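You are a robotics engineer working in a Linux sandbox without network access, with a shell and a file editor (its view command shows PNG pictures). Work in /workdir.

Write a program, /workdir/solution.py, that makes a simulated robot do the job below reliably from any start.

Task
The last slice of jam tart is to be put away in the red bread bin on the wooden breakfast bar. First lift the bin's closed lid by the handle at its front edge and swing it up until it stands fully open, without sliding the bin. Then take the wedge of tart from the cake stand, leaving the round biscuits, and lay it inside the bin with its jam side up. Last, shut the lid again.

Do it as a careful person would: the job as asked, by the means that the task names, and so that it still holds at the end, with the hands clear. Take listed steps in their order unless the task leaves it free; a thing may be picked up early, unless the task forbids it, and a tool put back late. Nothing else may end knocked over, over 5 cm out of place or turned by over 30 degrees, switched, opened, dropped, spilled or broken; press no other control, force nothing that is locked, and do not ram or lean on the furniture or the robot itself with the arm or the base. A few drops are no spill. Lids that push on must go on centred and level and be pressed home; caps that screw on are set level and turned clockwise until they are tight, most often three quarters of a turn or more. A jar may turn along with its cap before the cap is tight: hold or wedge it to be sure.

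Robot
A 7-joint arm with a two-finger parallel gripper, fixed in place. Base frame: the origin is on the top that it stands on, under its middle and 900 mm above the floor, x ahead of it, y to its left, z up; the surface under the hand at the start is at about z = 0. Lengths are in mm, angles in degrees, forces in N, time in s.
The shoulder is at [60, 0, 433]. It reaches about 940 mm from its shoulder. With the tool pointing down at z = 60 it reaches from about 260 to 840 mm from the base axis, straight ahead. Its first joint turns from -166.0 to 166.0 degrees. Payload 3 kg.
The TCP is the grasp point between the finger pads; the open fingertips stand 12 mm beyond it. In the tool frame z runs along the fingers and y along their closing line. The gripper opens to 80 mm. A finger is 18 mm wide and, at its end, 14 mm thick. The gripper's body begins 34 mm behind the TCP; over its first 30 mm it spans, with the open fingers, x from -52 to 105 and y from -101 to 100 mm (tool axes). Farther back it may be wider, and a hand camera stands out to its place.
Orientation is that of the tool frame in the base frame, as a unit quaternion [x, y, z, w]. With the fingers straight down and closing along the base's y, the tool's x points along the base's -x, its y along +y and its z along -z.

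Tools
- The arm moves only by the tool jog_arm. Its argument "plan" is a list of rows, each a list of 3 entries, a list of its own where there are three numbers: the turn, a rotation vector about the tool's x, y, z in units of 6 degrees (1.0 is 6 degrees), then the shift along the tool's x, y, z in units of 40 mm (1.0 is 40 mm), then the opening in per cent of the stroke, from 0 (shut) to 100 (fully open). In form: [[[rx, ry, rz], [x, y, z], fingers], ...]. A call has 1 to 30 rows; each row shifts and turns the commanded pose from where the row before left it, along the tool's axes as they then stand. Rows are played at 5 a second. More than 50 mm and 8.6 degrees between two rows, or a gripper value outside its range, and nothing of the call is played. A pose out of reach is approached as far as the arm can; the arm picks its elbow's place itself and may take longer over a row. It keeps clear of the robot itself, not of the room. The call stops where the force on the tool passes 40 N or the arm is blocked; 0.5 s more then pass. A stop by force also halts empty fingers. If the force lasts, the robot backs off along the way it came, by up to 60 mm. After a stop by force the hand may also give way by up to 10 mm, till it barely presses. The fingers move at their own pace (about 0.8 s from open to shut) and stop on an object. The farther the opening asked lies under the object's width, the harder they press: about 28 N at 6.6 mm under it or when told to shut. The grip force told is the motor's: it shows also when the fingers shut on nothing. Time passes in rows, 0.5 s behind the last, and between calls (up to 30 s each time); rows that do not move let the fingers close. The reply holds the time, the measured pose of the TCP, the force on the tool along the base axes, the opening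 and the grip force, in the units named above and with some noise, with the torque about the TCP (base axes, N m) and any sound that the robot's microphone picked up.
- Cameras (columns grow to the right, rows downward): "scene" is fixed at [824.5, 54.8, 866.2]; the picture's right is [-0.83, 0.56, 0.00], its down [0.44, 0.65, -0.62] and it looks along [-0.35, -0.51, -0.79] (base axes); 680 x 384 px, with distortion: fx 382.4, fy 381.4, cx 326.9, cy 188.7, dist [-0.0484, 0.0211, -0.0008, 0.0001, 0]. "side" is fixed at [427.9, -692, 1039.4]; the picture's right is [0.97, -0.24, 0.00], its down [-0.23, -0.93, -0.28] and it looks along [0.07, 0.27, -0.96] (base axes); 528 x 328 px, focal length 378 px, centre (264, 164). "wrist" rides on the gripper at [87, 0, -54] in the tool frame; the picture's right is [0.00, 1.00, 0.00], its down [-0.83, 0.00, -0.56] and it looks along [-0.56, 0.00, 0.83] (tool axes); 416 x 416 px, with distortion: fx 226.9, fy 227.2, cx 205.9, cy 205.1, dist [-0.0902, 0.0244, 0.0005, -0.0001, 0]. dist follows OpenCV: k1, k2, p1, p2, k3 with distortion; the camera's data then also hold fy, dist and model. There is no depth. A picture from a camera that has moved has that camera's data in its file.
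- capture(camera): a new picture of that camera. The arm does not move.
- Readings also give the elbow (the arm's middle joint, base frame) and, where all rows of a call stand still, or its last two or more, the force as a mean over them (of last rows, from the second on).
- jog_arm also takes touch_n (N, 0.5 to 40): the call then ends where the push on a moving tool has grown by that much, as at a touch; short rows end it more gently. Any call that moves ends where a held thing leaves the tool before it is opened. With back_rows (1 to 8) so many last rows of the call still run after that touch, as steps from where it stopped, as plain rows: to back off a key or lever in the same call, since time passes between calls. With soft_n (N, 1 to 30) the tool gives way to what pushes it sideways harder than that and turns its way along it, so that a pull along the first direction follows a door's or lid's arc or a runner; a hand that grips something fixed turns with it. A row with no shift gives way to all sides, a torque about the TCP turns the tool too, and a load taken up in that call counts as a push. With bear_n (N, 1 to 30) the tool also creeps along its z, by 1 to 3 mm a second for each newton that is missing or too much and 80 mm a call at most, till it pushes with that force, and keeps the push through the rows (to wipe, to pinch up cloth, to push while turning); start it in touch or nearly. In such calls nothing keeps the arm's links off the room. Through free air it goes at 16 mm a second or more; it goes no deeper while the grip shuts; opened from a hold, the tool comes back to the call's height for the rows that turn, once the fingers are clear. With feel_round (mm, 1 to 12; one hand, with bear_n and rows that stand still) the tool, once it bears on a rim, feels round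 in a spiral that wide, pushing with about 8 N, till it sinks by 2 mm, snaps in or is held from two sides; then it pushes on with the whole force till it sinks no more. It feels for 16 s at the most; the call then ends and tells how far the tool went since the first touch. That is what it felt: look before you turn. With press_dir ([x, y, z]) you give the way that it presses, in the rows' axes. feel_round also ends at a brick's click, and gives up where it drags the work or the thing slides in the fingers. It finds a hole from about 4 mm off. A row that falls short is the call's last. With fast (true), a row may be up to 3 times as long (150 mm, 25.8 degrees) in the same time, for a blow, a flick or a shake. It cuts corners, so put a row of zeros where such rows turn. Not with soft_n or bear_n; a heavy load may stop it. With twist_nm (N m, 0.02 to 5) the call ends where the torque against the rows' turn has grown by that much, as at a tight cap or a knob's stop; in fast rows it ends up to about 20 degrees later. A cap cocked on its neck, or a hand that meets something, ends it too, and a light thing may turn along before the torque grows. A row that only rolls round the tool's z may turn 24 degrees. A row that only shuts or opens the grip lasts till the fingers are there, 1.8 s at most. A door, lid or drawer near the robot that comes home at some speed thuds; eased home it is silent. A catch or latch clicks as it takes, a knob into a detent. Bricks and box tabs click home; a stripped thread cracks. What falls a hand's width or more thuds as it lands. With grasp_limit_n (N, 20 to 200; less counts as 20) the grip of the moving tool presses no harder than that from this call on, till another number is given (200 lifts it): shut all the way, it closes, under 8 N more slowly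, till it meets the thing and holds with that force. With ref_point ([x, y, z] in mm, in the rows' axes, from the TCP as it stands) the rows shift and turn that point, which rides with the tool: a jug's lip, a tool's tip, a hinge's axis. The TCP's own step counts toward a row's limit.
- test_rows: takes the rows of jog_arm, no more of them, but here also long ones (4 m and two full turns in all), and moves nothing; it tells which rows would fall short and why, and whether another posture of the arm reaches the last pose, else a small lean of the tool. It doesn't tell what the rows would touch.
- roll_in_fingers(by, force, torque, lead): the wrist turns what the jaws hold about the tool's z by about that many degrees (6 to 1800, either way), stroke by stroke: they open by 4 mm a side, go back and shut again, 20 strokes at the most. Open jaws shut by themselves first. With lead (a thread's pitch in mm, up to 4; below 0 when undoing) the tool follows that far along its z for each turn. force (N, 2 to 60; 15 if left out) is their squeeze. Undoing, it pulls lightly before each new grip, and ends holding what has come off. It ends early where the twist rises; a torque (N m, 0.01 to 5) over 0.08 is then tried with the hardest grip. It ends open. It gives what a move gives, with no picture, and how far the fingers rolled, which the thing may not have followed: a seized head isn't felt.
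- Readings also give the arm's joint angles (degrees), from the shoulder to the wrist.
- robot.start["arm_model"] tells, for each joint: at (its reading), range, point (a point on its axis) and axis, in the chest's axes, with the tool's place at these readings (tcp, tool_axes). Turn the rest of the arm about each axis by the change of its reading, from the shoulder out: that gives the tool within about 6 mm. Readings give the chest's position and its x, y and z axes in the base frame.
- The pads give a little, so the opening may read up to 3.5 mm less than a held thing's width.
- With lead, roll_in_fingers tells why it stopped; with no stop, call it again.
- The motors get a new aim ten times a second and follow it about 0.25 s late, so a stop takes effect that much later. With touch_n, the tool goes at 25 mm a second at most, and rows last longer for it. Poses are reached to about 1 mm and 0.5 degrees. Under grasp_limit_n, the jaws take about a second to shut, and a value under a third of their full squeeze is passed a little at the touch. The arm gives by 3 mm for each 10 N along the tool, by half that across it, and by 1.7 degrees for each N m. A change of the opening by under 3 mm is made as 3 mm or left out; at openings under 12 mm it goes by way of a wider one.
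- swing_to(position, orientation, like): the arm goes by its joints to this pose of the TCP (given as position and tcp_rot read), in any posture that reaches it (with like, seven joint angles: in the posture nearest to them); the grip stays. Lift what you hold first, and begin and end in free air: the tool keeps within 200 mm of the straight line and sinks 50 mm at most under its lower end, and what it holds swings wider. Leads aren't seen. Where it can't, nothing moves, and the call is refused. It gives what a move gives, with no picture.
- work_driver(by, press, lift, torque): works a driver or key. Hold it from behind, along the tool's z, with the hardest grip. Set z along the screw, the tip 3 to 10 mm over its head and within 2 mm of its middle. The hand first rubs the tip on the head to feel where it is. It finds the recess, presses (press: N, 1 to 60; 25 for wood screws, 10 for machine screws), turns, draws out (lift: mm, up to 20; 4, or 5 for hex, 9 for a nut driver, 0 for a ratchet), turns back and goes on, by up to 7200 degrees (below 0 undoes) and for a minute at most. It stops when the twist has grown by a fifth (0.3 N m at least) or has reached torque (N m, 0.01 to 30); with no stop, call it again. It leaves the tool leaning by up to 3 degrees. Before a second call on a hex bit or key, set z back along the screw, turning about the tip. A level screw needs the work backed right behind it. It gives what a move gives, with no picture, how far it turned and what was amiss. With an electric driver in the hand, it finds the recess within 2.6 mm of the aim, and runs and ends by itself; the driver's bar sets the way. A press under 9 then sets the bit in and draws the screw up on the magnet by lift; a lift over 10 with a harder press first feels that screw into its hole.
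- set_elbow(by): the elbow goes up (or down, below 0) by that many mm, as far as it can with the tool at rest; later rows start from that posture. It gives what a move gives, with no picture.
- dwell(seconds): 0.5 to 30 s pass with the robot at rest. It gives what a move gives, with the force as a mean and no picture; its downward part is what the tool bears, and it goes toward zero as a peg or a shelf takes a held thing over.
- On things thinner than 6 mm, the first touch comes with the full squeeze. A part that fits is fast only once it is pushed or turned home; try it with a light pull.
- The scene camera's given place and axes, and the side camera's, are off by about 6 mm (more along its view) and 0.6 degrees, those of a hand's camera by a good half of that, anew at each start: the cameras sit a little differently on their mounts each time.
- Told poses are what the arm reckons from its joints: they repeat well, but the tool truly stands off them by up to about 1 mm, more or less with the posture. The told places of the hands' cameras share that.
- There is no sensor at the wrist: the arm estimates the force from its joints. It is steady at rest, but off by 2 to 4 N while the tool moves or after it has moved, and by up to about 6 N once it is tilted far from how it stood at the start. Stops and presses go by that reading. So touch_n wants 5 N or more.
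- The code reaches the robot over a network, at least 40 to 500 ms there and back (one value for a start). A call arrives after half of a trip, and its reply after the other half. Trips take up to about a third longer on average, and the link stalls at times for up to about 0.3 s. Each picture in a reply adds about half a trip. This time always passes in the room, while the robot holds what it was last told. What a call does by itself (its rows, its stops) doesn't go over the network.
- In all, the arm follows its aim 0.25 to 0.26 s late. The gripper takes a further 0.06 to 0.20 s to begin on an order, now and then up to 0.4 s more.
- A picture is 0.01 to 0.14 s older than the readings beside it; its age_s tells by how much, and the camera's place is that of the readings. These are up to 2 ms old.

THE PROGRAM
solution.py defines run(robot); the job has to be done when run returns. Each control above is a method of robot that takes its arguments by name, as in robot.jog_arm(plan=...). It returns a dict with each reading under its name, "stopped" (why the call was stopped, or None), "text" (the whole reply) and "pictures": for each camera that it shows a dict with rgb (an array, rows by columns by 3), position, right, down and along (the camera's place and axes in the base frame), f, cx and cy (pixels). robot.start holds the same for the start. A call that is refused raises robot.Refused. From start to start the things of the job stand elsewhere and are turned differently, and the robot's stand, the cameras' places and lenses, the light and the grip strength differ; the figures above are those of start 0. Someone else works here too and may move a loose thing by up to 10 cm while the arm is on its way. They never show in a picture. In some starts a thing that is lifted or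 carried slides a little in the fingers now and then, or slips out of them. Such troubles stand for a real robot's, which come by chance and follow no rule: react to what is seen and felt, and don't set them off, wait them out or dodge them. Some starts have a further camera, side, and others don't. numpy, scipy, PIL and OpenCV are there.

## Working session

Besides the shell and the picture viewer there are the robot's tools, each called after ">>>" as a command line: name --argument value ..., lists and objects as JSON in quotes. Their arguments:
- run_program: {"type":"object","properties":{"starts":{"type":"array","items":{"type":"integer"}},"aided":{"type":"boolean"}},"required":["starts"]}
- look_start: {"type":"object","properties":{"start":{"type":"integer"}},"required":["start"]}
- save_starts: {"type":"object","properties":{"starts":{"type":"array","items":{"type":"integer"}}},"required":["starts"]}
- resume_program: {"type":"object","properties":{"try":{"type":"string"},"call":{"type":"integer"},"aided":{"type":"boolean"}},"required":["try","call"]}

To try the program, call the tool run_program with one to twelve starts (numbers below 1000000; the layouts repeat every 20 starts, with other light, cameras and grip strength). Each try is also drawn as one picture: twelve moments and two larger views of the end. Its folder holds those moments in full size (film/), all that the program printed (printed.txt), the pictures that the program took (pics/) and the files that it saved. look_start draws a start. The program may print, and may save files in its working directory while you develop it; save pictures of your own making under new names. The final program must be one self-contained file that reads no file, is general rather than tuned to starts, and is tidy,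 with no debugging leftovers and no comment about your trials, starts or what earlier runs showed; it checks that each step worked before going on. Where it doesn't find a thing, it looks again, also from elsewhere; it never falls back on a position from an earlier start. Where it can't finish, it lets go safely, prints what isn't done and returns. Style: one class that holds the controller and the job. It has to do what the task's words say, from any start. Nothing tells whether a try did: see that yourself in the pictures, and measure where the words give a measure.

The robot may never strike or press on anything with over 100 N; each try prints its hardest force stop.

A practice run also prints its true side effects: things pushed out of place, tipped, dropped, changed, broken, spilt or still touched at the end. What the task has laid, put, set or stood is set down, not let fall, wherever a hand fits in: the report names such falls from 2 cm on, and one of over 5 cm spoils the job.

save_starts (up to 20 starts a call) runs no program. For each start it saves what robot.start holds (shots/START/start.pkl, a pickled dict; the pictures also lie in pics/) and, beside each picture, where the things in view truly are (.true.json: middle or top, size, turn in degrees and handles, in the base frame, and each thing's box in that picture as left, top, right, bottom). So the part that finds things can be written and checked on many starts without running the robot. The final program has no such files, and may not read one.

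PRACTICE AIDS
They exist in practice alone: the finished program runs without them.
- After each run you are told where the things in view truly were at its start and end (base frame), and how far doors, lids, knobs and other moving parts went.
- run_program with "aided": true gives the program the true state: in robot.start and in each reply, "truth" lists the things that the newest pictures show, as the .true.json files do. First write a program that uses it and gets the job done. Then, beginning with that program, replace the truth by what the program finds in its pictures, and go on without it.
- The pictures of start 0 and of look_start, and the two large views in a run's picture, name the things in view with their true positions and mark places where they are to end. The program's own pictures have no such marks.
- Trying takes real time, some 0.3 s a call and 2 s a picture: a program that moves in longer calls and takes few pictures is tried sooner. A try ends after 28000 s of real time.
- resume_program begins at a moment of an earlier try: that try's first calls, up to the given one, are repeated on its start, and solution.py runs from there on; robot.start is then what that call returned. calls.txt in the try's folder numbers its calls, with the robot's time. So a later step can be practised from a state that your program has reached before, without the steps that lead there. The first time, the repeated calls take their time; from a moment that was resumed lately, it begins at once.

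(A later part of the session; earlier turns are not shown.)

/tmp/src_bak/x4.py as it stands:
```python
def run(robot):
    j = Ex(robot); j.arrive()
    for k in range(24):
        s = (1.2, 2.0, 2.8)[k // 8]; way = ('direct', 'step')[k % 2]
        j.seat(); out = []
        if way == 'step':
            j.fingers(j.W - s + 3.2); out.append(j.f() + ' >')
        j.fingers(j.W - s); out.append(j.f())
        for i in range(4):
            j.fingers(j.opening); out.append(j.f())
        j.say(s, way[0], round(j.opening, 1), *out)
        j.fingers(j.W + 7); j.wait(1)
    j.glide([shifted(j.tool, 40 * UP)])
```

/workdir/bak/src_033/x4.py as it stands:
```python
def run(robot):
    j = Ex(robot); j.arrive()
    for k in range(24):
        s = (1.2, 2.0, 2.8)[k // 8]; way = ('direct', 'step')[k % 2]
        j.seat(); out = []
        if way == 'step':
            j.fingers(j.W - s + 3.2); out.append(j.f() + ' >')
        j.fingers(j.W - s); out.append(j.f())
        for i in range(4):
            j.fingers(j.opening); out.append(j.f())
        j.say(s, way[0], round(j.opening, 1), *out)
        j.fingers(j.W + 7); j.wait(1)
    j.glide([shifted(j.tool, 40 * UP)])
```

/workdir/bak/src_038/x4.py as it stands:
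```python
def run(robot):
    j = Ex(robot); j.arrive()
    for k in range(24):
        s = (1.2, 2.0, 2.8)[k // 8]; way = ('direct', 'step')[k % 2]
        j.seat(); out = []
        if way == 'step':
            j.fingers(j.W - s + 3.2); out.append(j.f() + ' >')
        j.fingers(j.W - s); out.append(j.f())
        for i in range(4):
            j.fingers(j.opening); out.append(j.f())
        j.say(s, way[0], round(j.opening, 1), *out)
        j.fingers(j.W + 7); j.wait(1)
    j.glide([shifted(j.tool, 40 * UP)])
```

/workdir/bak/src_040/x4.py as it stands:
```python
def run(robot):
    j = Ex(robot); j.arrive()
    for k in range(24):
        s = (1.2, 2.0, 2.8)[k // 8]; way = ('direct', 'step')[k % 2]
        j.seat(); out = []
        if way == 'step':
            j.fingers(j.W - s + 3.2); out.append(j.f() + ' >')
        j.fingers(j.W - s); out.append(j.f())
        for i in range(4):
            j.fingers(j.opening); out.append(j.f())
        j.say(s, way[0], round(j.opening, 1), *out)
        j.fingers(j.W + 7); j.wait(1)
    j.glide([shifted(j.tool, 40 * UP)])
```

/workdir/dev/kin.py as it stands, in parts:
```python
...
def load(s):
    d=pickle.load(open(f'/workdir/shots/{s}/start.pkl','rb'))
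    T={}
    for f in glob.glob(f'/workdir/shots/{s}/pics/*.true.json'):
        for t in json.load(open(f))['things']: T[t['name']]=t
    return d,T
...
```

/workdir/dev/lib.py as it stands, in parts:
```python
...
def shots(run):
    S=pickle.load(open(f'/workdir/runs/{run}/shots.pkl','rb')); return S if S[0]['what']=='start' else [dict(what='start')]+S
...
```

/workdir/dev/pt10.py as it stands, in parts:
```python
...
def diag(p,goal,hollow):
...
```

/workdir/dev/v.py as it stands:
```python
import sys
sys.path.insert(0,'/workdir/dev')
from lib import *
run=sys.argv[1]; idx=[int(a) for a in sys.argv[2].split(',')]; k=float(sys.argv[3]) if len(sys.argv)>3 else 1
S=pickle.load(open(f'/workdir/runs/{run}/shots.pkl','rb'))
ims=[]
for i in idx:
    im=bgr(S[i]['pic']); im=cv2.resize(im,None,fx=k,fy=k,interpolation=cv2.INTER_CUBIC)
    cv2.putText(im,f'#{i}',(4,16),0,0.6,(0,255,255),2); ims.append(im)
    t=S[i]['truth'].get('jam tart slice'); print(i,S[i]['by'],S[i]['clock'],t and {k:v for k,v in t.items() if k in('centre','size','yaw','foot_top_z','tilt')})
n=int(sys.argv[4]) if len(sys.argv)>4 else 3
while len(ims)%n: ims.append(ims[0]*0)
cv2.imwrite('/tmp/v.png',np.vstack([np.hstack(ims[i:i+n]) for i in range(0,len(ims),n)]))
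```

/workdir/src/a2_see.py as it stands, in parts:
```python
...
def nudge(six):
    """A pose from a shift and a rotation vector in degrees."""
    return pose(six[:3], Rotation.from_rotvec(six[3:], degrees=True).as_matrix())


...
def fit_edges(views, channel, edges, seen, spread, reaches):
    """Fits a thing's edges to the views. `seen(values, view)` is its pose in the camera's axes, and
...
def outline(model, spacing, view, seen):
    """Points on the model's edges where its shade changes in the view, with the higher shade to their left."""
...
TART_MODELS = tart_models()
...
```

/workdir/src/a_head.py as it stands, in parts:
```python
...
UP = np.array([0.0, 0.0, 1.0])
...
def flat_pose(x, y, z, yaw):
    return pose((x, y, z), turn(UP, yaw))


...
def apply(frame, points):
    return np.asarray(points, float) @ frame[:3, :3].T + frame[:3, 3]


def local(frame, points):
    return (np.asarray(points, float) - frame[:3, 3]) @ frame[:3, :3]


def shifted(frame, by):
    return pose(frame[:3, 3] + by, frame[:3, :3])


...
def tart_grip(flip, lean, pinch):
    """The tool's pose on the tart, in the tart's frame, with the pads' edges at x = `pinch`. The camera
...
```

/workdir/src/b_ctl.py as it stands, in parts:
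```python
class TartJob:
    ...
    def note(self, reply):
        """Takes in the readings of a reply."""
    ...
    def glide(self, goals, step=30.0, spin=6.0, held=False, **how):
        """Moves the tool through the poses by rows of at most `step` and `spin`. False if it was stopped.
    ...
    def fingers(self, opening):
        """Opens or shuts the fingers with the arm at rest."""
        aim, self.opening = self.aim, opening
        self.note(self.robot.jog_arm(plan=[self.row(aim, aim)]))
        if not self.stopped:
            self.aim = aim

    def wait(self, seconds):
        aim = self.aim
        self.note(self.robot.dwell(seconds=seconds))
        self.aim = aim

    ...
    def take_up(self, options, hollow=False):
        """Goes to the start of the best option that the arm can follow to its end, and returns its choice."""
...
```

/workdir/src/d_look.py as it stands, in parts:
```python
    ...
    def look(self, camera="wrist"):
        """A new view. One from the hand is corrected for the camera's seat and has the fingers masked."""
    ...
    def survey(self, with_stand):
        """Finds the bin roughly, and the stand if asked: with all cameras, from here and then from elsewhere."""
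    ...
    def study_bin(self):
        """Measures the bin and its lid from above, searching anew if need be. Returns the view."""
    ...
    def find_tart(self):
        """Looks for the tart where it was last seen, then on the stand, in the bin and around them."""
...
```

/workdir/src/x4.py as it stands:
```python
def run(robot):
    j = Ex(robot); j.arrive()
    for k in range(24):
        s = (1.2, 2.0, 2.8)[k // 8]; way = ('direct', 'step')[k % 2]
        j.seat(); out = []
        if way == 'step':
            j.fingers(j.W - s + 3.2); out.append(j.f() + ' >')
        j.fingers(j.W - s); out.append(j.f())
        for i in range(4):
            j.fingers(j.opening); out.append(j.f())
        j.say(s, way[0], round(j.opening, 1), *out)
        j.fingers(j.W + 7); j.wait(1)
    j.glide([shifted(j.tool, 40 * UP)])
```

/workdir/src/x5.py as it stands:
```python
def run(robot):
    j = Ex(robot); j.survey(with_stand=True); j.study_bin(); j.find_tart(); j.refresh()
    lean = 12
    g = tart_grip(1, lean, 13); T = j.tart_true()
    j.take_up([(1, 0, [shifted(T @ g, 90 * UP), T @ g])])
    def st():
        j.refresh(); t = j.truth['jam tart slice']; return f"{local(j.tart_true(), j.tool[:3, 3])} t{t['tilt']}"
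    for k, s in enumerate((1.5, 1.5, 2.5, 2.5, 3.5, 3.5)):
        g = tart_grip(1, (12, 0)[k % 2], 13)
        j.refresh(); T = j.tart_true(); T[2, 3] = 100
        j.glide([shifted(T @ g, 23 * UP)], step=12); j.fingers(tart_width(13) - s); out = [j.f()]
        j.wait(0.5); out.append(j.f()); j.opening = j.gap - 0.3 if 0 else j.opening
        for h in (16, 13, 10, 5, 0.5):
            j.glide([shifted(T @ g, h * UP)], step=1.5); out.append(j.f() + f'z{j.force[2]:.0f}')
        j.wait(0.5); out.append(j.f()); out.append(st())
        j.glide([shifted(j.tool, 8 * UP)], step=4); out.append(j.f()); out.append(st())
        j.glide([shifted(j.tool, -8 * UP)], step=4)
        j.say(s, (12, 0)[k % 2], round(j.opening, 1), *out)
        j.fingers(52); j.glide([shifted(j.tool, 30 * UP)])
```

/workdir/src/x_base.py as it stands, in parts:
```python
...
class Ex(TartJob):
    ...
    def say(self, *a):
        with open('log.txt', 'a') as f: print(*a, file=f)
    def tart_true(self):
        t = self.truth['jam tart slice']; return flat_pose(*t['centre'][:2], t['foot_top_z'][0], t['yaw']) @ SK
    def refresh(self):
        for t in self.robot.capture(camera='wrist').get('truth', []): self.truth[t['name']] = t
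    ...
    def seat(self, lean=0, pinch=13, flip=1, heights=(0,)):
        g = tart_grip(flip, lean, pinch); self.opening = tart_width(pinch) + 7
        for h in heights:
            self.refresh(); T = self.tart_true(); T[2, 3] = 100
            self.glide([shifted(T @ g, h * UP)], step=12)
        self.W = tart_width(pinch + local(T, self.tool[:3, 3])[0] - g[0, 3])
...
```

```bash
cd /workdir && sed -n 6,30p src/x5.py; for d in runs/045_*; do echo $d; cut -c1-80 $d/log.txt | sort | awk '{printf "%s | ", $0; if (NR%2==0) print ""}'; done
```

```text
    def st():
        j.refresh(); t = j.truth['jam tart slice']; return f"{local(j.tart_true(), j.tool[:3, 3])} t{t['tilt']}"
    for k, s in enumerate((1.5, 1.5, 2.5, 2.5, 3.5, 3.5)):
        g = tart_grip(1, (12, 0)[k % 2], 13)
        j.refresh(); T = j.tart_true(); T[2, 3] = 100
        j.glide([shifted(T @ g, 23 * UP)], step=12); j.fingers(tart_width(13) - s); out = [j.f()]
        j.wait(0.5); out.append(j.f()); j.opening = j.gap - 0.3 if 0 else j.opening
        for h in (16, 13, 10, 5, 0.5):
            j.glide([shifted(T @ g, h * UP)], step=1.5); out.append(j.f() + f'z{j.force[2]:.0f}')
        j.wait(0.5); out.append(j.f()); out.append(st())
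        j.glide([shifted(j.tool, 8 * UP)], step=4); out.append(j.f()); out.append(st())
        j.glide([shifted(j.tool, -8 * UP)], step=4)
        j.say(s, (12, 0)[k % 2], round(j.opening, 1), *out)
        j.fingers(52); j.glide([shifted(j.tool, 30 * UP)])
runs/045_start142
1.6 0 22.0 21.9/0.1(2.0s) end -0.1 F 0.0 max 0.1 | 1.6 0 23.2 26.0/0.1(2.3s) end +2.8 F 0.0 max 0.1 | 
1.6 0 23.3 26.0/0.1(2.2s) end +2.7 F 0.0 max 0.2 | 1.6 12 22.3 25.0/0.0(2.5s) end +2.7 F 0.0 max 0.1 | 
1.6 12 23.4 26.0/0.1(2.0s) end +2.6 F 0.0 max 0.1 | 1.6 12 24.2 27.0/0.0(2.3s) end +2.8 F 0.1 max 0.2 | 
2.3 0 21.2 24.0/0.1(2.1s) end +2.8 F 0.1 max 0.1 | 2.3 0 22.6 23.0/0.1(1.8s) end +0.4 F 0.1 max 0.1 | 
2.3 0 22.6 23.0/0.1(2.0s) end +0.4 F 0.1 max 0.1 | 2.3 12 21.2 24.0/0.1(2.3s) end +2.8 F 0.1 max 0.1 | 
2.3 12 23.4 26.0/0.0(2.5s) end +2.6 F 0.1 max 0.1 | 2.3 12 23.5 24.0/0.1(2.0s) end +0.5 F 0.0 max 0.1 | 
3.0 0 20.5 21.1/0.0(2.0s) end +0.6 F 0.0 max 0.1 | 3.0 0 21.9 21.9/0.0(2.1s) end +0.0 F 0.1 max 0.1 | 
3.0 0 21.9 21.9/0.1(2.1s) end -0.0 F 0.1 max 0.1 | 3.0 12 20.1 23.0/0.2(2.0s) end +2.9 F 0.0 max 0.2 | 
3.0 12 22.7 23.0/0.1(2.1s) end +0.3 F 0.1 max 0.1 | 3.0 12 22.8 23.0/0.0(2.4s) end +0.2 F 0.0 max 0.2 | 
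air 1.75 40.0/0.0(1.4s) | runs/045_start145
1.6 0 40.5 41.0/0.7(1.8s) end +0.5 F 1.0 max 1.2 | 1.6 0 41.0 43.0/0.1(2.0s) end +2.0 F 0.0 max 0.1 | 
1.6 0 41.5 43.2/0.0(2.0s) end +1.7 F 0.1 max 0.1 | 1.6 12 40.3 40.5/0.7(1.8s) end +0.2 F 0.6 max 0.9 | 
1.6 12 40.6 42.8/0.0(2.0s) end +2.2 F 0.0 max 0.1 | 1.6 12 40.9 41.2/0.7(1.8s) end +0.3 F 0.7 max 1.4 | 
2.3 0 39.9 40.0/0.4(1.9s) end +0.1 F 1.0 max 1.4 | 2.3 0 40.1 40.2/0.9(1.8s) end +0.1 F 0.8 max 0.9 | 
2.3 0 40.3 40.5/0.4(1.9s) end +0.2 F 0.2 max 0.8 | 2.3 12 40.0 40.5/0.9(1.8s) end +0.5 F 0.5 max 1.1 | 
2.3 12 40.1 43.0/0.1(2.3s) end +2.9 F 0.0 max 0.2 | 2.3 12 40.4 40.5/0.8(1.9s) end +0.1 F 0.8 max 1.1 | 
3.0 0 39.2 39.5/0.6(1.8s) end +0.3 F 1.0 max 1.6 | 3.0 0 39.4 41.0/0.0(1.9s) end +1.8 F 0.4 max 0.7 | 
3.0 0 39.6 39.8/1.1(1.8s) end +0.2 F 0.9 max 1.4 | 3.0 12 38.8 39.5/1.3(1.8s) end +0.4 F 0.8 max 1.6 | 
3.0 12 39.0 42.0/0.0(2.3s) end +3.0 F 0.1 max 0.1 | 3.0 12 39.5 39.8/0.9(2.0s) end +0.3 F 1.0 max 1.4 | 
air 1.75 40.0/0.1(1.4s) | 
```

```bash
cd /workdir && sed -n 2,30p src/x4.py; for d in runs/044_*; do echo $d; cut -c1-120 $d/log.txt | sort ; done; tail -12 runs/044_start26/solution.py
```

```text
    j = Ex(robot); j.arrive()
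    for k in range(24):
        s = (1.2, 2.0, 2.8)[k // 8]; way = ('direct', 'step')[k % 2]
        j.seat(); out = []
        if way == 'step':
            j.fingers(j.W - s + 3.2); out.append(j.f() + ' >')
        j.fingers(j.W - s); out.append(j.f())
        for i in range(4):
            j.fingers(j.opening); out.append(j.f())
        j.say(s, way[0], round(j.opening, 1), *out)
        j.fingers(j.W + 7); j.wait(1)
    j.glide([shifted(j.tool, 40 * UP)])
runs/044_start140
1.6 0 40.7 43.4/0.1(1.8s) end +2.7 F 0.0 max 0.1
1.6 0 41.0 43.7/0.0(1.8s) end +2.7 F 0.0 max 0.1
1.6 0 41.0 43.9/0.1(1.8s) end +2.9 F 0.0 max 0.1
1.6 12 40.5 43.6/0.0(2.2s) end +3.1 F 0.0 max 0.1
1.6 12 40.8 43.6/0.1(2.2s) end +2.8 F 0.0 max 0.1
1.6 12 40.9 42.6/0.1(2.1s) end +1.7 F 0.3 max 0.5
2.3 0 40.0 40.2/1.3(1.9s) end +0.2 F 1.0 max 1.3
2.3 0 40.1 43.0/0.0(2.3s) end +2.9 F 0.1 max 0.2
2.3 0 40.2 40.6/0.8(6.4s) end +0.4 F 0.6 max 1.2
2.3 12 40.1 42.2/0.1(1.9s) end +2.1 F 0.0 max 0.1
2.3 12 40.2 41.9/0.1(2.3s) end +1.7 F 0.1 max 0.2
2.3 12 40.3 42.0/0.0(2.1s) end +1.7 F 0.1 max 0.1
3.0 0 39.1 39.5/1.2(1.8s) end +0.3 F 1.7 max 2.1
3.0 0 39.6 41.3/0.0(1.9s) end +1.7 F 0.0 max 0.1
3.0 0 39.7 40.3/0.2(1.7s) end +0.6 F 0.6 max 1.2
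3.0 12 39.0 41.0/0.1(1.9s) end +2.0 F 0.1 max 0.1
3.0 12 39.3 42.2/0.1(2.3s) end +2.9 F 0.1 max 0.2
3.0 12 39.6 41.6/0.1(1.9s) end +2.0 F 0.1 max 0.1
air 1.8 40.0/0.1(1.3s)
air 1.9 43.0/0.1(1.8s)
air 1.95 43.0/0.1(2.0s)
runs/044_start26
1.6 0 40.7 42.4/0.0(1.8s) end +1.7 F 0.1 max 0.1
1.6 0 41.4 41.8/0.5(1.6s) end +0.4 F 0.1 max 0.5
1.6 0 41.5 44.3/0.1(2.5s) end +2.8 F 0.1 max 0.1
1.6 12 40.1 40.1/1.5(1.6s) end -0.0 F 1.7 max 2.3
1.6 12 40.6 40.9/1.0(1.5s) end +0.3 F 0.6 max 0.9
1.6 12 41.0 41.4/0.4(6.2s) end +0.4 F 0.5 max 0.8
2.3 0 39.9 42.8/0.1(1.6s) end +2.9 F 0.0 max 0.2
2.3 0 40.3 40.7/0.6(1.6s) end +0.4 F 0.9 max 1.7
2.3 0 40.5 40.9/0.2(1.6s) end +0.4 F 0.6 max 0.7
2.3 12 40.1 42.4/0.3(1.8s) end +2.3 F 0.4 max 0.7
2.3 12 40.4 43.5/0.0(1.6s) end +3.1 F 0.0 max 0.1
2.3 12 40.6 43.7/0.0(2.1s) end +2.0 F 0.9 max 1.4
3.0 0 39.1 42.2/0.1(1.7s) end +3.1 F 0.1 max 0.1
3.0 0 39.5 39.9/1.1(1.6s) end +0.4 F 0.5 max 1.4
3.0 0 39.7 42.0/0.1(2.0s) end +2.3 F 0.0 max 0.1
3.0 12 39.1 40.9/6.5(2.1s) end +1.6 F 0.7 max 0.9
3.0 12 39.8 42.6/0.1(2.1s) end +2.8 F 0.0 max 0.1
3.0 12 40.0 42.6/0.1(1.8s) end +2.2 F 0.2 max 0.5
air 1.8 39.9/0.1(1.2s)
air 1.9 43.0/0.1(1.7s)
air 1.95 43.0/0.0(1.7s)
    j.survey(with_stand=True); j.study_bin(); j.find_tart(); j.refresh()
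    g = tart_grip(1, 12, 13); T = j.tart_true()
    j.take_up([(1, 0, [shifted(T @ g, 90 * UP), T @ g])]); j.seat(12, heights=(50, 50, 25, 25, 0))
    for k in range(18):
        s = (1.6, 2.3, 3.0)[k % 3]; d = 1.9; lean = (12, 0)[k // 3 % 2]
        j.seat(lean, heights=(2, 0.5)); a = j.W - s; out = [rows(a, a + d, a + d, a + d)]
        F = []
        for i in range(5):
            j.wait(0.5); F.append(j.squeeze)
        j.say(s, lean, round(a, 1), *out, f'end {j.gap - a:+.1f} F {np.median(F):.1f} max {max(F)}')
        j.fingers(j.W + 6)
    j.glide([shifted(j.tool, 40 * UP)])
```

```bash
cd /workdir && cat > src/x7.py <<'E'
D = 1.3
def wscale(v,guess):
    f=lambda x,v: np.linalg.inv(v['eye'])@guess@nudge(np.r_[x[:3],0,0,x[3]])@np.diag([1,1+x[4],1,1])
    g=lambda v,seen: outline(TART_MODELS[True],2.5,v,np.linalg.inv(v['eye'])@guess)
    val,sh=fit_edges([v],'yellow',g,f,np.array([3,3,0.3,2,0.1]),(5,3,2,2)); return round(val[4]*42.5, 1)
def run(robot):
    j = Ex(robot)
    def rows(*os, dz=0.2, **k):
        j.opening = os[-1]; t = j.clock
        j.note(robot.jog_arm(plan=[[[0,0,0],[0,0,-dz/40*(-1)**i],o/0.8] for i, o in enumerate(os)], **k)); return f'{j.f()}'
    j.fingers(80)
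    j.survey(with_stand=True); j.study_bin(); j.find_tart(); j.refresh(); flip = 1
    g = tart_grip(1, 12, 13); T = j.tart_true()
    flip = j.take_up([(f, 0, [shifted(T @ tart_grip(f, 0, 13), h * UP) for h in (90, 0)]) for f in (1, -1)]); j.seat(0, 13, flip, heights=(50, 50, 25, 25, 25))
    out = [wscale(j.look(), j.tart_true())]; j.seat(0, 13, flip)
    for k in range(16):
        j.seat(0, 13, flip, heights=(0.5,)); a = round(j.W - 2.6); rows(a, a + D, a + D, a + D)
        F = [j.squeeze]
        for i in range(5):
            j.wait(0.5); F.append(j.squeeze)
        out.append(f'{a}{j.gap - a:+.1f}:{np.mean(F[1:]):.1f}' + (f'!{max(F)}' if max(F) > 3 else ''))
        j.fingers(j.gap + 4)
    j.fingers(50); j.glide([shifted(j.tool, 25 * UP)]); j.refresh(); j.say(*out, wscale(j.look(), j.tart_true()))
E
S="src/a_head.py src/a2_see.py src/b_ctl.py src/c_plan.py src/d_look.py src/e_job.py"; cat $S src/x_base.py src/x7.py > solution.py
```

```text
(no output)
```

>>> run_program --starts '[26,145,154]' --aided true

```text
start 26: the program ran to its end; ended at 181 s after 174 calls; force stops 0; side effects: none; picture: runs/047_start26/film.png
truly, at the start (base frame, mm): bread bin lid middle [275.0, -216.0, 136.0], turned to -0.0 degrees (shut 0.0, open 78.0); jam tart slice middle [288.0, -676.0, 109.0], turned -73.0 degrees; bread bin middle [342.0, -210.0, 113.0], turned -85.0 degrees; dipped biscuit middle [334.0, -593.0, 106.0], turned -105.0 degrees; dipped biscuit middle [360.0, -612.0, 117.0], turned -105.0 degrees; chocolate chip biscuit middle [351.0, -651.0, 106.0], turned -105.0 degrees
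truly, at the end (base frame, mm): bread bin lid middle [275.0, -216.0, 136.0], turned to -0.0 degrees (shut 0.0, open 78.0); jam tart slice middle [286.0, -676.0, 109.0], turned -72.0 degrees; bread bin middle [342.0, -210.0, 113.0], turned -85.0 degrees; cake stand middle [331.0, -655.0, 63.0], turned -85.0 degrees; chocolate chip biscuit middle [353.0, -650.0, 106.0], turned -106.0 degrees; dipped biscuit middle [362.0, -611.0, 116.0], turned -102.0 degrees; dipped biscuit middle [334.0, -593.0, 106.0], turned -105.0 degrees; cocoa biscuit middle [389.0, -700.0, 106.0], turned -105.0 degrees; hard cheese piece middle [23.0, -806.0, 25.0], turned -73.0 degrees; hard cheese piece middle [30.0, -892.0, 25.0], turned -75.0 degrees; hard cheese piece middle [-4.0, -851.0, 25.0], turned -73.0 degrees; olive wood board middle [13.0, -872.0, 7.0], turned -85.0 degrees; calculator key 8 middle [-48.0, -587.0, 16.0], slid to -0.0 (shut 0.0, open 3.0); calculator middle [-59.0, -602.0, 7.0], turned -77.0 degrees; calculator key 7 middle [-53.0, -564.0, 16.0], slid to -0.0 (shut 0.0, open 3.0); hard cheese piece middle [3.0, -937.0, 25.0], turned -107.0 degrees
truly, parts that move: bread bin lid turns from 0 (shut) to 78 (open) degrees: -0 at the start, -0 to -0 on the way, -0 at the end; calculator divide key slides from 0 (shut) to 3 (open) mm: -0 at the start, -0 to -0 on the way, -0 at the end; calculator key 9 slides from 0 (shut) to 3 (open) mm: -0 at the start, -0 to -0 on the way, -0 at the end; calculator key 8 slides from 0 (shut) to 3 (open) mm: -0 at the start, -0 to -0 on the way, -0 at the end; calculator times key slides from 0 (shut) to 3 (open) mm: -0 at the start, -0 to -0 on the way, -0 at the end; calculator key 7 slides from 0 (shut) to 3 (open) mm: -0 at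 the start, -0 to -0 on the way, -0 at the end

start 145: the program ran to its end; ended at 215 s after 173 calls; force stops 0; side effects: none; picture: runs/047_start145/film.png
truly, at the start (base frame, mm): bread bin lid middle [348.0, 655.0, 136.0], turned to -0.0 degrees (shut 0.0, open 78.0); jam tart slice middle [710.0, 272.0, 109.0], turned -35.0 degrees; bread bin middle [396.0, 700.0, 113.0], turned -47.0 degrees; nutcracker lever middle [-61.0, 347.0, 180.0], turned to 0.1 degrees (shut 0.0, open 55.0)
truly, at the end (base frame, mm): bread bin lid middle [348.0, 655.0, 136.0], turned to -0.0 degrees (shut 0.0, open 78.0); jam tart slice middle [710.0, 273.0, 109.0], turned -34.0 degrees; bread bin middle [396.0, 700.0, 113.0], turned -47.0 degrees; cake stand middle [731.0, 316.0, 63.0], turned -47.0 degrees; chocolate chip biscuit middle [745.0, 333.0, 106.0], turned -67.0 degrees; dipped biscuit middle [695.0, 366.0, 106.0], turned -67.0 degrees; cocoa biscuit middle [804.0, 316.0, 106.0], turned -67.0 degrees; dipped biscuit middle [733.0, 383.0, 112.0], turned -68.0 degrees; hard cheese piece middle [626.0, -43.0, 25.0], turned -35.0 degrees; calculator divide key middle [473.0, 56.0, 16.0], slid to -0.0 (shut 0.0, open 3.0); calculator key 9 middle [454.0, 71.0, 16.0], slid to -0.0 (shut 0.0, open 3.0); calculator key 7 middle [417.0, 102.0, 16.0], slid to -0.0 (shut 0.0, open 3.0); calculator times key middle [457.0, 37.0, 16.0], slid to -0.0 (shut 0.0, open 3.0); calculator middle [436.0, 68.0, 7.0], turned -39.0 degrees; calculator key 4 middle [401.0, 83.0, 16.0], slid to -0.0 (shut 0.0, open 3.0); calculator minus key middle [441.0, 18.0, 16.0], slid to -0.0 (shut 0.0, open 3.0)
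truly, parts that move: bread bin lid turns from 0 (shut) to 78 (open) degrees: -0 at the start, -0 to -0 on the way, -0 at the end; nutcracker lever turns from 0 (shut) to 55 (open) degrees: 0.1 at the start, 0.1 to 0.1 on the way, 0.1 at the end; calculator divide key slides from 0 (shut) to 3 (open) mm: -0 at the start, -0 to -0 on the way, -0 at the end; calculator key 9 slides from 0 (shut) to 3 (open) mm: -0 at the start, -0 to -0 on the way, -0 at the end; calculator key 8 slides from 0 (shut) to 3 (open) mm: -0 at the start, -0 to -0 on the way, -0 at the end; calculator key 7 slides from 0 (shut) to 3 (open) mm: -0 at the start, -0 to -0 on the way, -0 at the end; calculator times key slides from 0 (shut) to 3 (open) mm: -0 at the start, -0 to -0 on the way, -0 at the end; calculator key 6 slides from 0 (shut) to 3 (open) mm: -0 at the start, -0 to -0 on the way, -0 at the end

start 154: the program ran to its end; ended at 255 s after 173 calls; force stops 0; side effects: none; picture: runs/047_start154/film.png
truly, at the start (base frame, mm): bread bin lid middle [481.0, 529.0, 136.0], turned to -0.0 degrees (shut 0.0, open 78.0); jam tart slice middle [768.0, 245.0, 109.0], turned -30.0 degrees; bread bin middle [532.0, 572.0, 113.0], turned -49.0 degrees
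truly, at the end (base frame, mm): bread bin lid middle [481.0, 529.0, 136.0], turned to -0.0 degrees (shut 0.0, open 78.0); jam tart slice middle [773.0, 244.0, 109.0], turned -30.0 degrees; bread bin middle [532.0, 572.0, 113.0], turned -49.0 degrees; chocolate chip biscuit middle [798.0, 309.0, 106.0], turned -60.0 degrees; cake stand middle [785.0, 291.0, 63.0], turned -42.0 degrees; cocoa biscuit middle [858.0, 298.0, 106.0], turned -62.0 degrees; dipped biscuit middle [744.0, 337.0, 106.0], turned -61.0 degrees; dipped biscuit middle [781.0, 359.0, 112.0], turned -61.0 degrees; hard cheese piece middle [573.0, 50.0, 25.0], turned -30.0 degrees; hard cheese piece middle [637.0, -8.0, 25.0], turned -31.0 degrees; glass dome middle [1052.0, 97.0, 91.0], turned -42.0 degrees; olive wood board middle [612.0, -5.0, 7.0], turned -42.0 degrees; hard cheese piece middle [585.0, -1.0, 25.0], turned -29.0 degrees; hard cheese piece middle [649.0, -59.0, 25.0], turned -63.0 degrees; juice glass middle [823.0, -114.0, 48.0], turned -42.0 degrees; calculator divide key middle [411.0, 133.0, 16.0], slid to -0.0 (shut 0.0, open 3.0)
truly, parts that move: bread bin lid turns from 0 (shut) to 78 (open) degrees: -0 at the start, -0 to -0 on the way, -0 at the end; calculator divide key slides from 0 (shut) to 3 (open) mm: -0 at the start, -0 to -0 on the way, -0 at the end
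```

```bash
cd /workdir && cat runs/047_*/log.txt
```

```text
0.6 40+0.2:0.8 40+0.5:0.7 40+0.5:0.5 40+0.0:1.1 40+0.2:0.7 40+0.5:0.8 40+1.5:0.9 40-0.2:0.7 40+0.0:0.8 40+0.2:0.7 40+0.5:0.7 40+0.5:0.6 40+1.8:0.0 40+0.0:0.6 40+0.0:0.5 40+0.2:0.5 -1.0
0.6 40+0.2:0.9 40-0.5:1.6 39-0.2:1.9 40+1.6:1.6 40+0.2:1.9 40+2.3:0.0 40+0.6:0.6 40-0.1:1.2 40+0.2:1.3 40+1.6:2.5!10.4 40+0.9:0.8 40+1.6:0.0 40+1.3:1.1 40+1.6:0.1 39-0.2:1.1 40+0.2:0.6 -0.0
-0.6 40+1.2:0.7 40+2.0:0.1 40-1.4:1.8 40-0.1:0.9 40+2.0:0.1 40+2.0:0.0 40+2.0:0.1 40+2.0:0.2 40+1.6:0.0 40-0.1:1.1 40+0.1:1.1 40+1.2:0.0 40+1.8:0.1 40-0.1:0.6 40-0.1:0.8 40+0.1:0.7 -2.2
```

```bash
cd /workdir && sed -i 's/^D = 1.3/D = 0.0/; s/a = round(j.W - 2.6); rows(a, a + D, a + D, a + D)/a = round(j.W - 2.4, 1); j.fingers(a)/' solution.py && grep -n "j.fingers(a)" solution.py | cut -c1-80
```

```text
1477:        j.seat(0, 13, flip, heights=(0.5,)); a = round(j.W - 2.4, 1); j.fin
```

>>> run_program --starts '[26,145]' --aided true

```text
start 26: the program ran to its end; ended at 173 s after 174 calls; force stops 0; side effects: none; picture: runs/048_start26/film.png
truly, at the start (base frame, mm): bread bin lid middle [275.0, -216.0, 136.0], turned to -0.0 degrees (shut 0.0, open 78.0); jam tart slice middle [288.0, -676.0, 109.0], turned -73.0 degrees; bread bin middle [342.0, -210.0, 113.0], turned -85.0 degrees; dipped biscuit middle [334.0, -593.0, 106.0], turned -105.0 degrees; dipped biscuit middle [360.0, -612.0, 117.0], turned -105.0 degrees; chocolate chip biscuit middle [351.0, -651.0, 106.0], turned -105.0 degrees
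truly, at the end (base frame, mm): bread bin lid middle [275.0, -216.0, 136.0], turned to -0.0 degrees (shut 0.0, open 78.0); jam tart slice middle [267.0, -654.0, 109.0], turned -74.0 degrees; bread bin middle [342.0, -210.0, 113.0], turned -85.0 degrees; cake stand middle [331.0, -655.0, 63.0], turned -85.0 degrees; chocolate chip biscuit middle [351.0, -651.0, 106.0], turned -105.0 degrees; dipped biscuit middle [334.0, -593.0, 106.0], turned -105.0 degrees; dipped biscuit middle [364.0, -611.0, 116.0], turned -102.0 degrees; cocoa biscuit middle [389.0, -700.0, 106.0], turned -105.0 degrees; hard cheese piece middle [23.0, -806.0, 25.0], turned -73.0 degrees; hard cheese piece middle [-4.0, -851.0, 25.0], turned -73.0 degrees; hard cheese piece middle [30.0, -892.0, 25.0], turned -75.0 degrees; calculator key 7 middle [-53.0, -564.0, 16.0], slid to -0.0 (shut 0.0, open 3.0); calculator middle [-59.0, -602.0, 7.0], turned -77.0 degrees; olive wood board middle [13.0, -872.0, 7.0], turned -85.0 degrees; hard cheese piece middle [3.0, -937.0, 25.0], turned -107.0 degrees
truly, parts that move: bread bin lid turns from 0 (shut) to 78 (open) degrees: -0 at the start, -0 to -0 on the way, -0 at the end; calculator divide key slides from 0 (shut) to 3 (open) mm: -0 at the start, -0 to -0 on the way, -0 at the end; calculator key 9 slides from 0 (shut) to 3 (open) mm: -0 at the start, -0 to -0 on the way, -0 at the end; calculator key 8 slides from 0 (shut) to 3 (open) mm: -0 at the start, -0 to -0 on the way, -0 at the end; calculator times key slides from 0 (shut) to 3 (open) mm: -0 at the start, -0 to -0 on the way, -0 at the end; calculator key 7 slides from 0 (shut) to 3 (open) mm: -0 at the start, -0 to -0 on the way, -0 at the end

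start 145: the program ran to its end; ended at 209 s after 173 calls; force stops 0; side effects: none; picture: runs/048_start145/film.png
truly, at the start (base frame, mm): bread bin lid middle [348.0, 655.0, 136.0], turned to -0.0 degrees (shut 0.0, open 78.0); jam tart slice middle [710.0, 272.0, 109.0], turned -35.0 degrees; bread bin middle [396.0, 700.0, 113.0], turned -47.0 degrees; nutcracker lever middle [-61.0, 347.0, 180.0], turned to 0.1 degrees (shut 0.0, open 55.0)
truly, at the end (base frame, mm): bread bin lid middle [348.0, 655.0, 136.0], turned to -0.0 degrees (shut 0.0, open 78.0); jam tart slice middle [711.0, 271.0, 109.0], turned -35.0 degrees; bread bin middle [396.0, 700.0, 113.0], turned -47.0 degrees; cake stand middle [731.0, 316.0, 63.0], turned -47.0 degrees; chocolate chip biscuit middle [745.0, 333.0, 106.0], turned -67.0 degrees; dipped biscuit middle [695.0, 366.0, 106.0], turned -67.0 degrees; cocoa biscuit middle [804.0, 316.0, 106.0], turned -67.0 degrees; dipped biscuit middle [734.0, 383.0, 112.0], turned -59.0 degrees; hard cheese piece middle [626.0, -43.0, 25.0], turned -35.0 degrees; calculator divide key middle [473.0, 56.0, 16.0], slid to -0.0 (shut 0.0, open 3.0); calculator key 9 middle [454.0, 71.0, 16.0], slid to -0.0 (shut 0.0, open 3.0); calculator key 7 middle [417.0, 102.0, 16.0], slid to -0.0 (shut 0.0, open 3.0); calculator times key middle [457.0, 37.0, 16.0], slid to -0.0 (shut 0.0, open 3.0); calculator middle [436.0, 68.0, 7.0], turned -39.0 degrees; calculator key 4 middle [401.0, 83.0, 16.0], slid to -0.0 (shut 0.0, open 3.0); hard cheese piece middle [633.0, -95.0, 25.0], turned -35.0 degrees
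truly, parts that move: bread bin lid turns from 0 (shut) to 78 (open) degrees: -0 at the start, -0 to -0 on the way, -0 at the end; nutcracker lever turns from 0 (shut) to 55 (open) degrees: 0.1 at the start, 0.1 to 0.1 on the way, 0.1 at the end; calculator divide key slides from 0 (shut) to 3 (open) mm: -0 at the start, -0 to -0 on the way, -0 at the end; calculator key 9 slides from 0 (shut) to 3 (open) mm: -0 at the start, -0 to -0 on the way, -0 at the end; calculator key 8 slides from 0 (shut) to 3 (open) mm: -0 at the start, -0 to -0 on the way, -0 at the end; calculator key 7 slides from 0 (shut) to 3 (open) mm: -0 at the start, -0 to -0 on the way, -0 at the end; calculator times key slides from 0 (shut) to 3 (open) mm: -0 at the start, -0 to -0 on the way, -0 at the end; calculator key 6 slides from 0 (shut) to 3 (open) mm: -0 at the start, -0 to -0 on the way, -0 at the end
```

```bash
cd /workdir && cat runs/048_*/log.txt
```

```text
0.3 40.0+0.2:1.3 40.3+0.2:1.1 40.1-0.1:0.7 40.1-0.1:0.9 40.1+0.4:1.5 40.3-1.1:1.4 40.3+0.2:1.2 40.1-0.1:1.1 39.8+0.0:0.9 40.1+0.1:1.2 39.7-0.7:1.4 40.3-0.1:1.3 39.8+0.0:1.1 40.0+0.0:1.1 40.1+0.1:1.3 40.1+0.1:1.1!3.7 0.4
-0.9 40.0-0.7:2.1 40.1-0.2:0.7 40.0-1.6:1.6 40.1-1.2:1.7 40.3-1.4:1.3 40.1+0.0:0.7 40.0-1.8:1.4 40.0-1.6:1.3 40.0-1.6:1.7 40.1-1.7:1.6 40.4+0.3:0.9 39.9-1.5:1.8 40.4+0.1:0.4 40.1-1.7:1.6 40.2-1.8:1.6 40.0-1.6:1.5 -2.0
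```

```bash
cd /workdir && grep -n -B8 -A1 "pinch False" runs/041_start140/log.txt | cut -c1-150; grep -c "" runs/041_start140/calls.txt; for f in runs/04[01]_*/log.txt runs/039_*/log.txt; do awk '/tart True/{t=1} /held/{t=0} t&&/stop:/{print FILENAME, $0}' $f; done | cut -c1-130 | head -30
```

```text
19-60 #10 tart True sh 0.95 up d [-0.7 -0.2  0.   0.2] err [-0.7  0.5 -0.5 -0.2]
20-63    stop: stopped in row 10: the force on the tool changed b F [-0.8  1.2  9.8]
21-65    stop: stopped in row 4: the force on the tool changed by F [0.8 0.8 9.3]
22-66 #11 held 0 0.0 m 0.75 49.0/0.0 tilt 0 slid [-0.7  0.5 -0.5 -0.2]
23-66 reach True
24-67    stop: stopped in row 1: the held thing left the tool; th F [ 1.5 -1.6  0.6]
25-76    stop: stopped in row 1: the held thing left the tool; th F [ 1.6 -1.7  0.6]
26-85    stop: stopped in row 1: the held thing left the tool; th F [ 1.5 -1.7  0.5]
27:93 pinch False W 40.6 asked 43.0 hand [ 5.5 -0.3 20. ] [40.6] 33.5/11.0 40.6/0.6 40.6/0.6 40.6/0.1 40.6/0.8 40.6/0.5 [44.3] 44.5/0.1 [39.7] 39.3/0.
28-99 #12 tart True sh 0.8 up d [-1.9  3.4  0.   1.3] err [ 0.6  2.2 -0.5  1.1]
128
runs/040_start142/log.txt 71    stop: stopped in row 9: the force on the tool changed by F [-1.   1.3  2.6]
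runs/040_start144/log.txt 64    stop: stopped in row 9: the force on the tool changed by F [-0.6 -0.3 -0.3]
runs/040_start150/log.txt 66    stop: stopped in row 9: the force on the tool changed by F [ 0.1 -1.3  2.5]
runs/040_start151/log.txt 62    stop: stopped in row 10: the force on the tool changed b F [-0.8 -0.1  9. ]
runs/040_start151/log.txt 298    stop: stopped in row 7: the force on the tool passed its F [1.3 1.2 1. ]
runs/040_start151/log.txt 299    stop: stopped in row 3: the force on the tool changed by F [0.1 0.5 1. ]
runs/040_start151/log.txt 433    stop: stopped in row 9: the force on the tool passed its F [ 0.2 -1.7  0. ]
runs/040_start153/log.txt 54    stop: stopped in row 10: the force on the tool changed b F [-0.8  0.8  7.4]
runs/041_start132/log.txt 135    stop: stopped in row 13: the force on the tool changed b F [-2.9 -1.2  2.5]
runs/041_start132/log.txt 136    stop: stopped in row 4: the force on the tool changed by F [-2.7 -1.   2.7]
runs/041_start133/log.txt 59    stop: stopped in row 8: the force on the tool changed by F [ 0.  -1.3 -1.4]
runs/041_start133/log.txt 60    stop: stopped in row 4: the force on the tool changed by F [-0.2 -1.2  4.5]
runs/041_start133/log.txt 132    stop: stopped in row 16: the force on the tool changed b F [-0.4 -3.2  3. ]
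runs/041_start133/log.txt 133    stop: stopped in row 4: the force on the tool changed by F [-0.5 -3.4  2.4]
runs/041_start134/log.txt 160    stop: stopped in row 16: the force on the tool changed b F [-2.4 -0.3  1.3]
runs/041_start134/log.txt 162    stop: stopped in row 4: the force on the tool changed by F [-2.5 -0.5  1.4]
runs/041_start136/log.txt 127    stop: stopped in row 15: the force on the tool changed b F [-1.9  0.   2.7]
runs/041_start136/log.txt 129    stop: stopped in row 5: the force on the tool changed by F [-1.9 -0.6  2.6]
runs/041_start137/log.txt 216    stop: stopped in row 11: the force on the tool changed b F [ 3.5 -1.5  1. ]
runs/041_start137/log.txt 218    stop: stopped in row 6: the force on the tool changed by F [ 3.1 -1.2  1.4]
runs/041_start138/log.txt 137    stop: stopped in row 14: the force on the tool changed b F [4.6 2.  3.4]
runs/041_start138/log.txt 138    stop: stopped in row 3: the force on the tool changed by F [2.2 0.3 1.9]
runs/041_start139/log.txt 219    stop: stopped in row 15: the force on the tool changed b F [0.6 1.4 2.5]
runs/041_start139/log.txt 220    stop: stopped in row 3: the force on the tool changed by F [-0.4  3.1  3.5]
runs/041_start140/log.txt 63    stop: stopped in row 10: the force on the tool changed b F [-0.8  1.2  9.8]
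runs/041_start140/log.txt 65    stop: stopped in row 4: the force on the tool changed by F [0.8 0.8 9.3]
runs/041_start140/log.txt 188    stop: stopped in row 13: the force on the tool changed b F [ 1.  -2.5  1.1]
runs/041_start140/log.txt 190    stop: stopped in row 3: the force on the tool changed by F [ 0.9 -2.1  1.7]
runs/041_start141/log.txt 206    stop: stopped in row 15: the force on the tool changed b F [-2.5  1.5  0.9]
runs/041_start141/log.txt 208    stop: stopped in row 4: the force on the tool changed by F [-2.8  1.7  0.9]
```

```bash
cd /workdir/dev && sed -n 38,48p ../runs/041_start140/calls.txt | cut -c1-250; python3 - <<'E'
from lib import *
for run in ('041_start140','040_start151','040_start153'):
    S=pickle.load(open(f'/workdir/runs/{run}/shots.pkl','rb'))
    for i,s in enumerate(S):
        if s['by']=='see_held' and S[i-1]['by']=='reach_tart': print(run,i,local(s['tart'],s['tool'][:3,3]).round(1), s['tool'][:3,2].round(2), 'r',[np.linalg.norm((apply(s['tool'],(0,k*(s['gap']/2+10),12))-s['stand'])[:2]).round() for k in (1,-1)], s['tart'][2,3])
E
python3 v.py 041_start140 10,11 1.3 2
```

```text
38 63.3 s jog_arm
39 64.8 s jog_arm
40 65.7 s jog_arm
41 66.0 s capture
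42 67.4 s jog_arm
43 68.8 s dwell
44 70.0 s dwell
45 71.2 s dwell
46 72.5 s dwell
47 73.7 s dwell
48 75.1 s jog_arm
041_start140 11 [ 2.7  0.9 20.7] [-0.09 -0.19 -0.98] r [np.float64(19.0), np.float64(82.0)] 100.0
041_start140 16 [ 3.7  1.3 20.3] [-0.09 -0.19 -0.98] r [np.float64(18.0), np.float64(80.0)] 100.0
040_start151 11 [ 3.   0.1 18.9] [ 0.06 -0.2  -0.98] r [np.float64(22.0), np.float64(85.0)] 100.0
040_start151 18 [ 5.1 -0.2 15.8] [-0.12  0.07 -0.99] r [np.float64(318.0), np.float64(287.0)] 2.107603979285424
040_start151 26 [ 1.3  0.1 13.3] [ 0.09  0.02 -1.  ] r [np.float64(318.0), np.float64(288.0)] 2.0722714017519968
040_start151 37 [21.8 -0.3 16.5] [ 0.57  0.55 -0.62] r [np.float64(378.0), np.float64(437.0)] 30.0
040_start151 50 [-3.9  0.3 15.9] [ 0.39  0.36 -0.85] r [np.float64(412.0), np.float64(463.0)] 30.0
040_start151 63 [ 2.3 -1.1 16.8] [-0.19 -0.02 -0.98] r [np.float64(456.0), np.float64(388.0)] 27.64807881384598
040_start153 11 [ 3.1 -0.  14.9] [ 0.03 -0.2  -0.98] r [np.float64(20.0), np.float64(83.0)] 100.0
040_start153 17 [ 2.1  0.5 14.9] [ 0.03 -0.21 -0.98] r [np.float64(81.0), np.float64(19.0)] 100.0
10 reach_tart 60.2 {'centre': [382.0, -660.0, 109.0], 'size': [108.0, 57.0, 17.0], 'yaw': -117.0, 'tilt': 0, 'foot_top_z': [100.0, 117.0]}
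11 see_held 65.7 {'centre': [382.0, -660.0, 109.0], 'size': [108.0, 57.0, 17.0], 'yaw': -117.0, 'tilt': 0, 'foot_top_z': [100.0, 117.0]}
```

View /tmp/v.png

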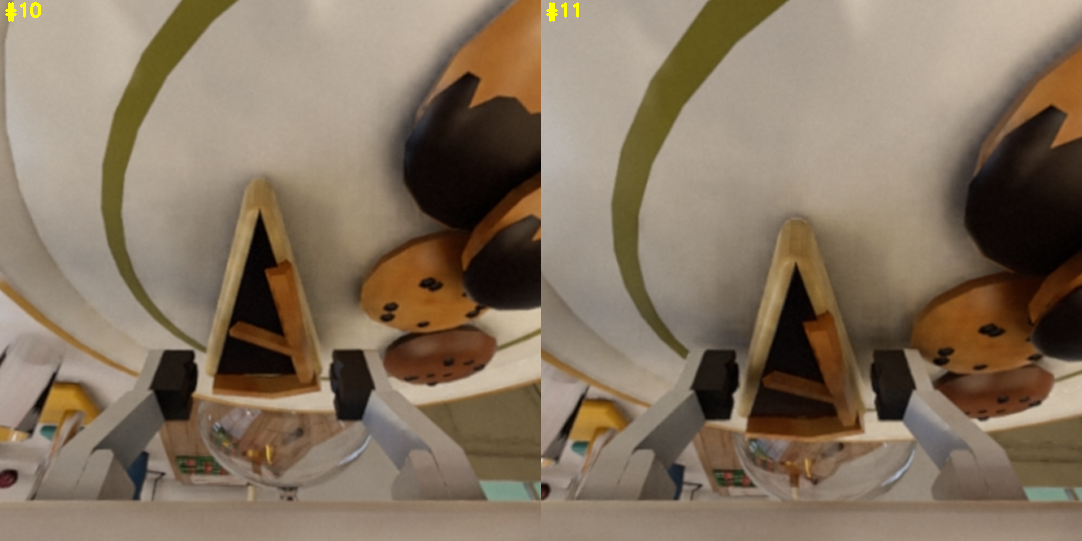

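```bash
cd /workdir/dev && python3 - <<'E'
from lib import *
import json
SK = flat_pose(0, 1.55, 0, -1.9)
for s in range(20):
    T={}
    for f in glob.glob(f'/workdir/shots/{s}/**/*.true.json',recursive=True):
        d=json.load(open(f)); d=d if isinstance(d,list) else d.get('things',d)
        for t in d: T[t['name']]=t
    if 'jam tart slice' in T and 'chocolate chip biscuit' in T:
        t=T['jam tart slice']; F=flat_pose(*t['centre'][:2],100,t['yaw'])@SK
        print(s,local(F,T['chocolate chip biscuit']['centre']).round(),T['chocolate chip biscuit']['size'], local(F,T['cake stand']['centre']).round()[:2] if 'cake stand' in T else '')
E
```

```text
(no output)
```

```bash
cd /workdir && ls shots | head -5; ls shots/3 shots/3/* | head; ls pics | head -5; cd dev; cat lib.py | head -30
```

```text
0
1
10
11
12
shots/3/start.pkl

shots/3:
pics
start.pkl

shots/3/pics:
000_scene.json
000_scene.png
000_scene.true.json
import sys,pickle,glob,time
sys.path.insert(0,'/workdir/dev')
from mont import mont
from scipy import ndimage
from scipy.spatial import ConvexHull
FAINT_EDGE=0.02
exec(open('/workdir/src/a_head.py').read())
exec(open('/workdir/src/a2_see.py').read())
np.set_printoptions(precision=2,suppress=True,linewidth=200)
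def shots(run):
    S=pickle.load(open(f'/workdir/runs/{run}/shots.pkl','rb')); return S if S[0]['what']=='start' else [dict(what='start')]+S
def bgr(pic):
    v=np.array([[pic["f"], 0, pic["cx"]], [0, pic.get("fy", pic["f"]), pic["cy"]], [0, 0, 1]])
    return cv2.undistort(np.ascontiguousarray(pic['rgb'][...,::-1]),v,np.array(pic.get('dist',[0]*5),float))
def tartpose(s):
    t=s['truth']['jam tart slice']; return flat_pose(*t['centre'][:2],t['foot_top_z'][0],t['yaw'])
def binpose(s):
    piv=s['truth']['bread bin lid']['pivot']; return flat_pose(piv[0],piv[1],0,s['truth']['bread bin']['yaw']-90)
def dots(im,spots,k=1,col=(0,255,0),r=1):
    for p in spots:
        if np.all(np.abs(p)<5000): cv2.circle(im,tuple(int(round(v*16)) for v in (p+0.5)*k-0.5),16*r,col,-1,cv2.LINE_AA,4)
    return im
RUNS=['015_start11']+[f'016_start{i}' for i in (2,6,8,12,16,18)]

def calib(S,idx,spread=(6,6,6,.4,.4,.4)):
    v0=view_of(S[0]['pics']['wrist']) if 'pics' in S[0] else None
    E=np.linalg.inv(S[0]['tool'])@v0['eye'] if v0 else pickle.load(open('/workdir/dev/mounts.pkl','rb'))[0]
    V=[dict(v0,gap=S[0]['gap'])] if v0 else []
    V+=[dict(view_of(S[i]['pic']),gap=S[i]['gap']) for i in idx]; sc=0; seen=np.linalg.inv(E)
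    for v in V:
```

```bash
cd /workdir/dev && python3 - <<'E'
from lib import *
import json
SK = flat_pose(0, 1.55, 0, -1.9)
for s in range(20):
    T={}
    for f in glob.glob(f'/workdir/shots/{s}/pics/*.true.json'):
        d=json.load(open(f))
        if isinstance(d,dict): d=[v for v in d.values() if isinstance(v,list)][0]
        for t in d: T[t['name']]=t
    n=[k for k in T if 'chip' in k]
    if s==0: print(list(T)[:30])
    if 'jam tart slice' in T and n:
        t=T['jam tart slice']; F=flat_pose(*t['centre'][:2],100,t['yaw'])@SK
        print(s,local(F,T[n[0]]['centre']).round(),T[n[0]]['size'])
for nm,t,y,b in ((26,(288,-676),-73,(351,-651)),(145,(710,272),-35,(745,333)),(154,(773,244),-30,(798,309))):
    F=flat_pose(*t,100,y)@SK; print(nm,local(F,(*b,106)).round())
E
```

```text
['bread bin lid', 'jam tart slice', 'bread bin', 'calculator key 7', 'calculator key 4', 'calculator key 8', 'calculator key 5', 'calculator key 1', 'calculator key 9', 'calculator key 2', 'grater presser', 'calculator key 6', 'calculator clear key', 'calculator divide key', 'calculator', 'calculator key 3']
26 [-8. 66.  6.]
145 [-9. 68.  6.]
154 [-13.  67.   6.]
```

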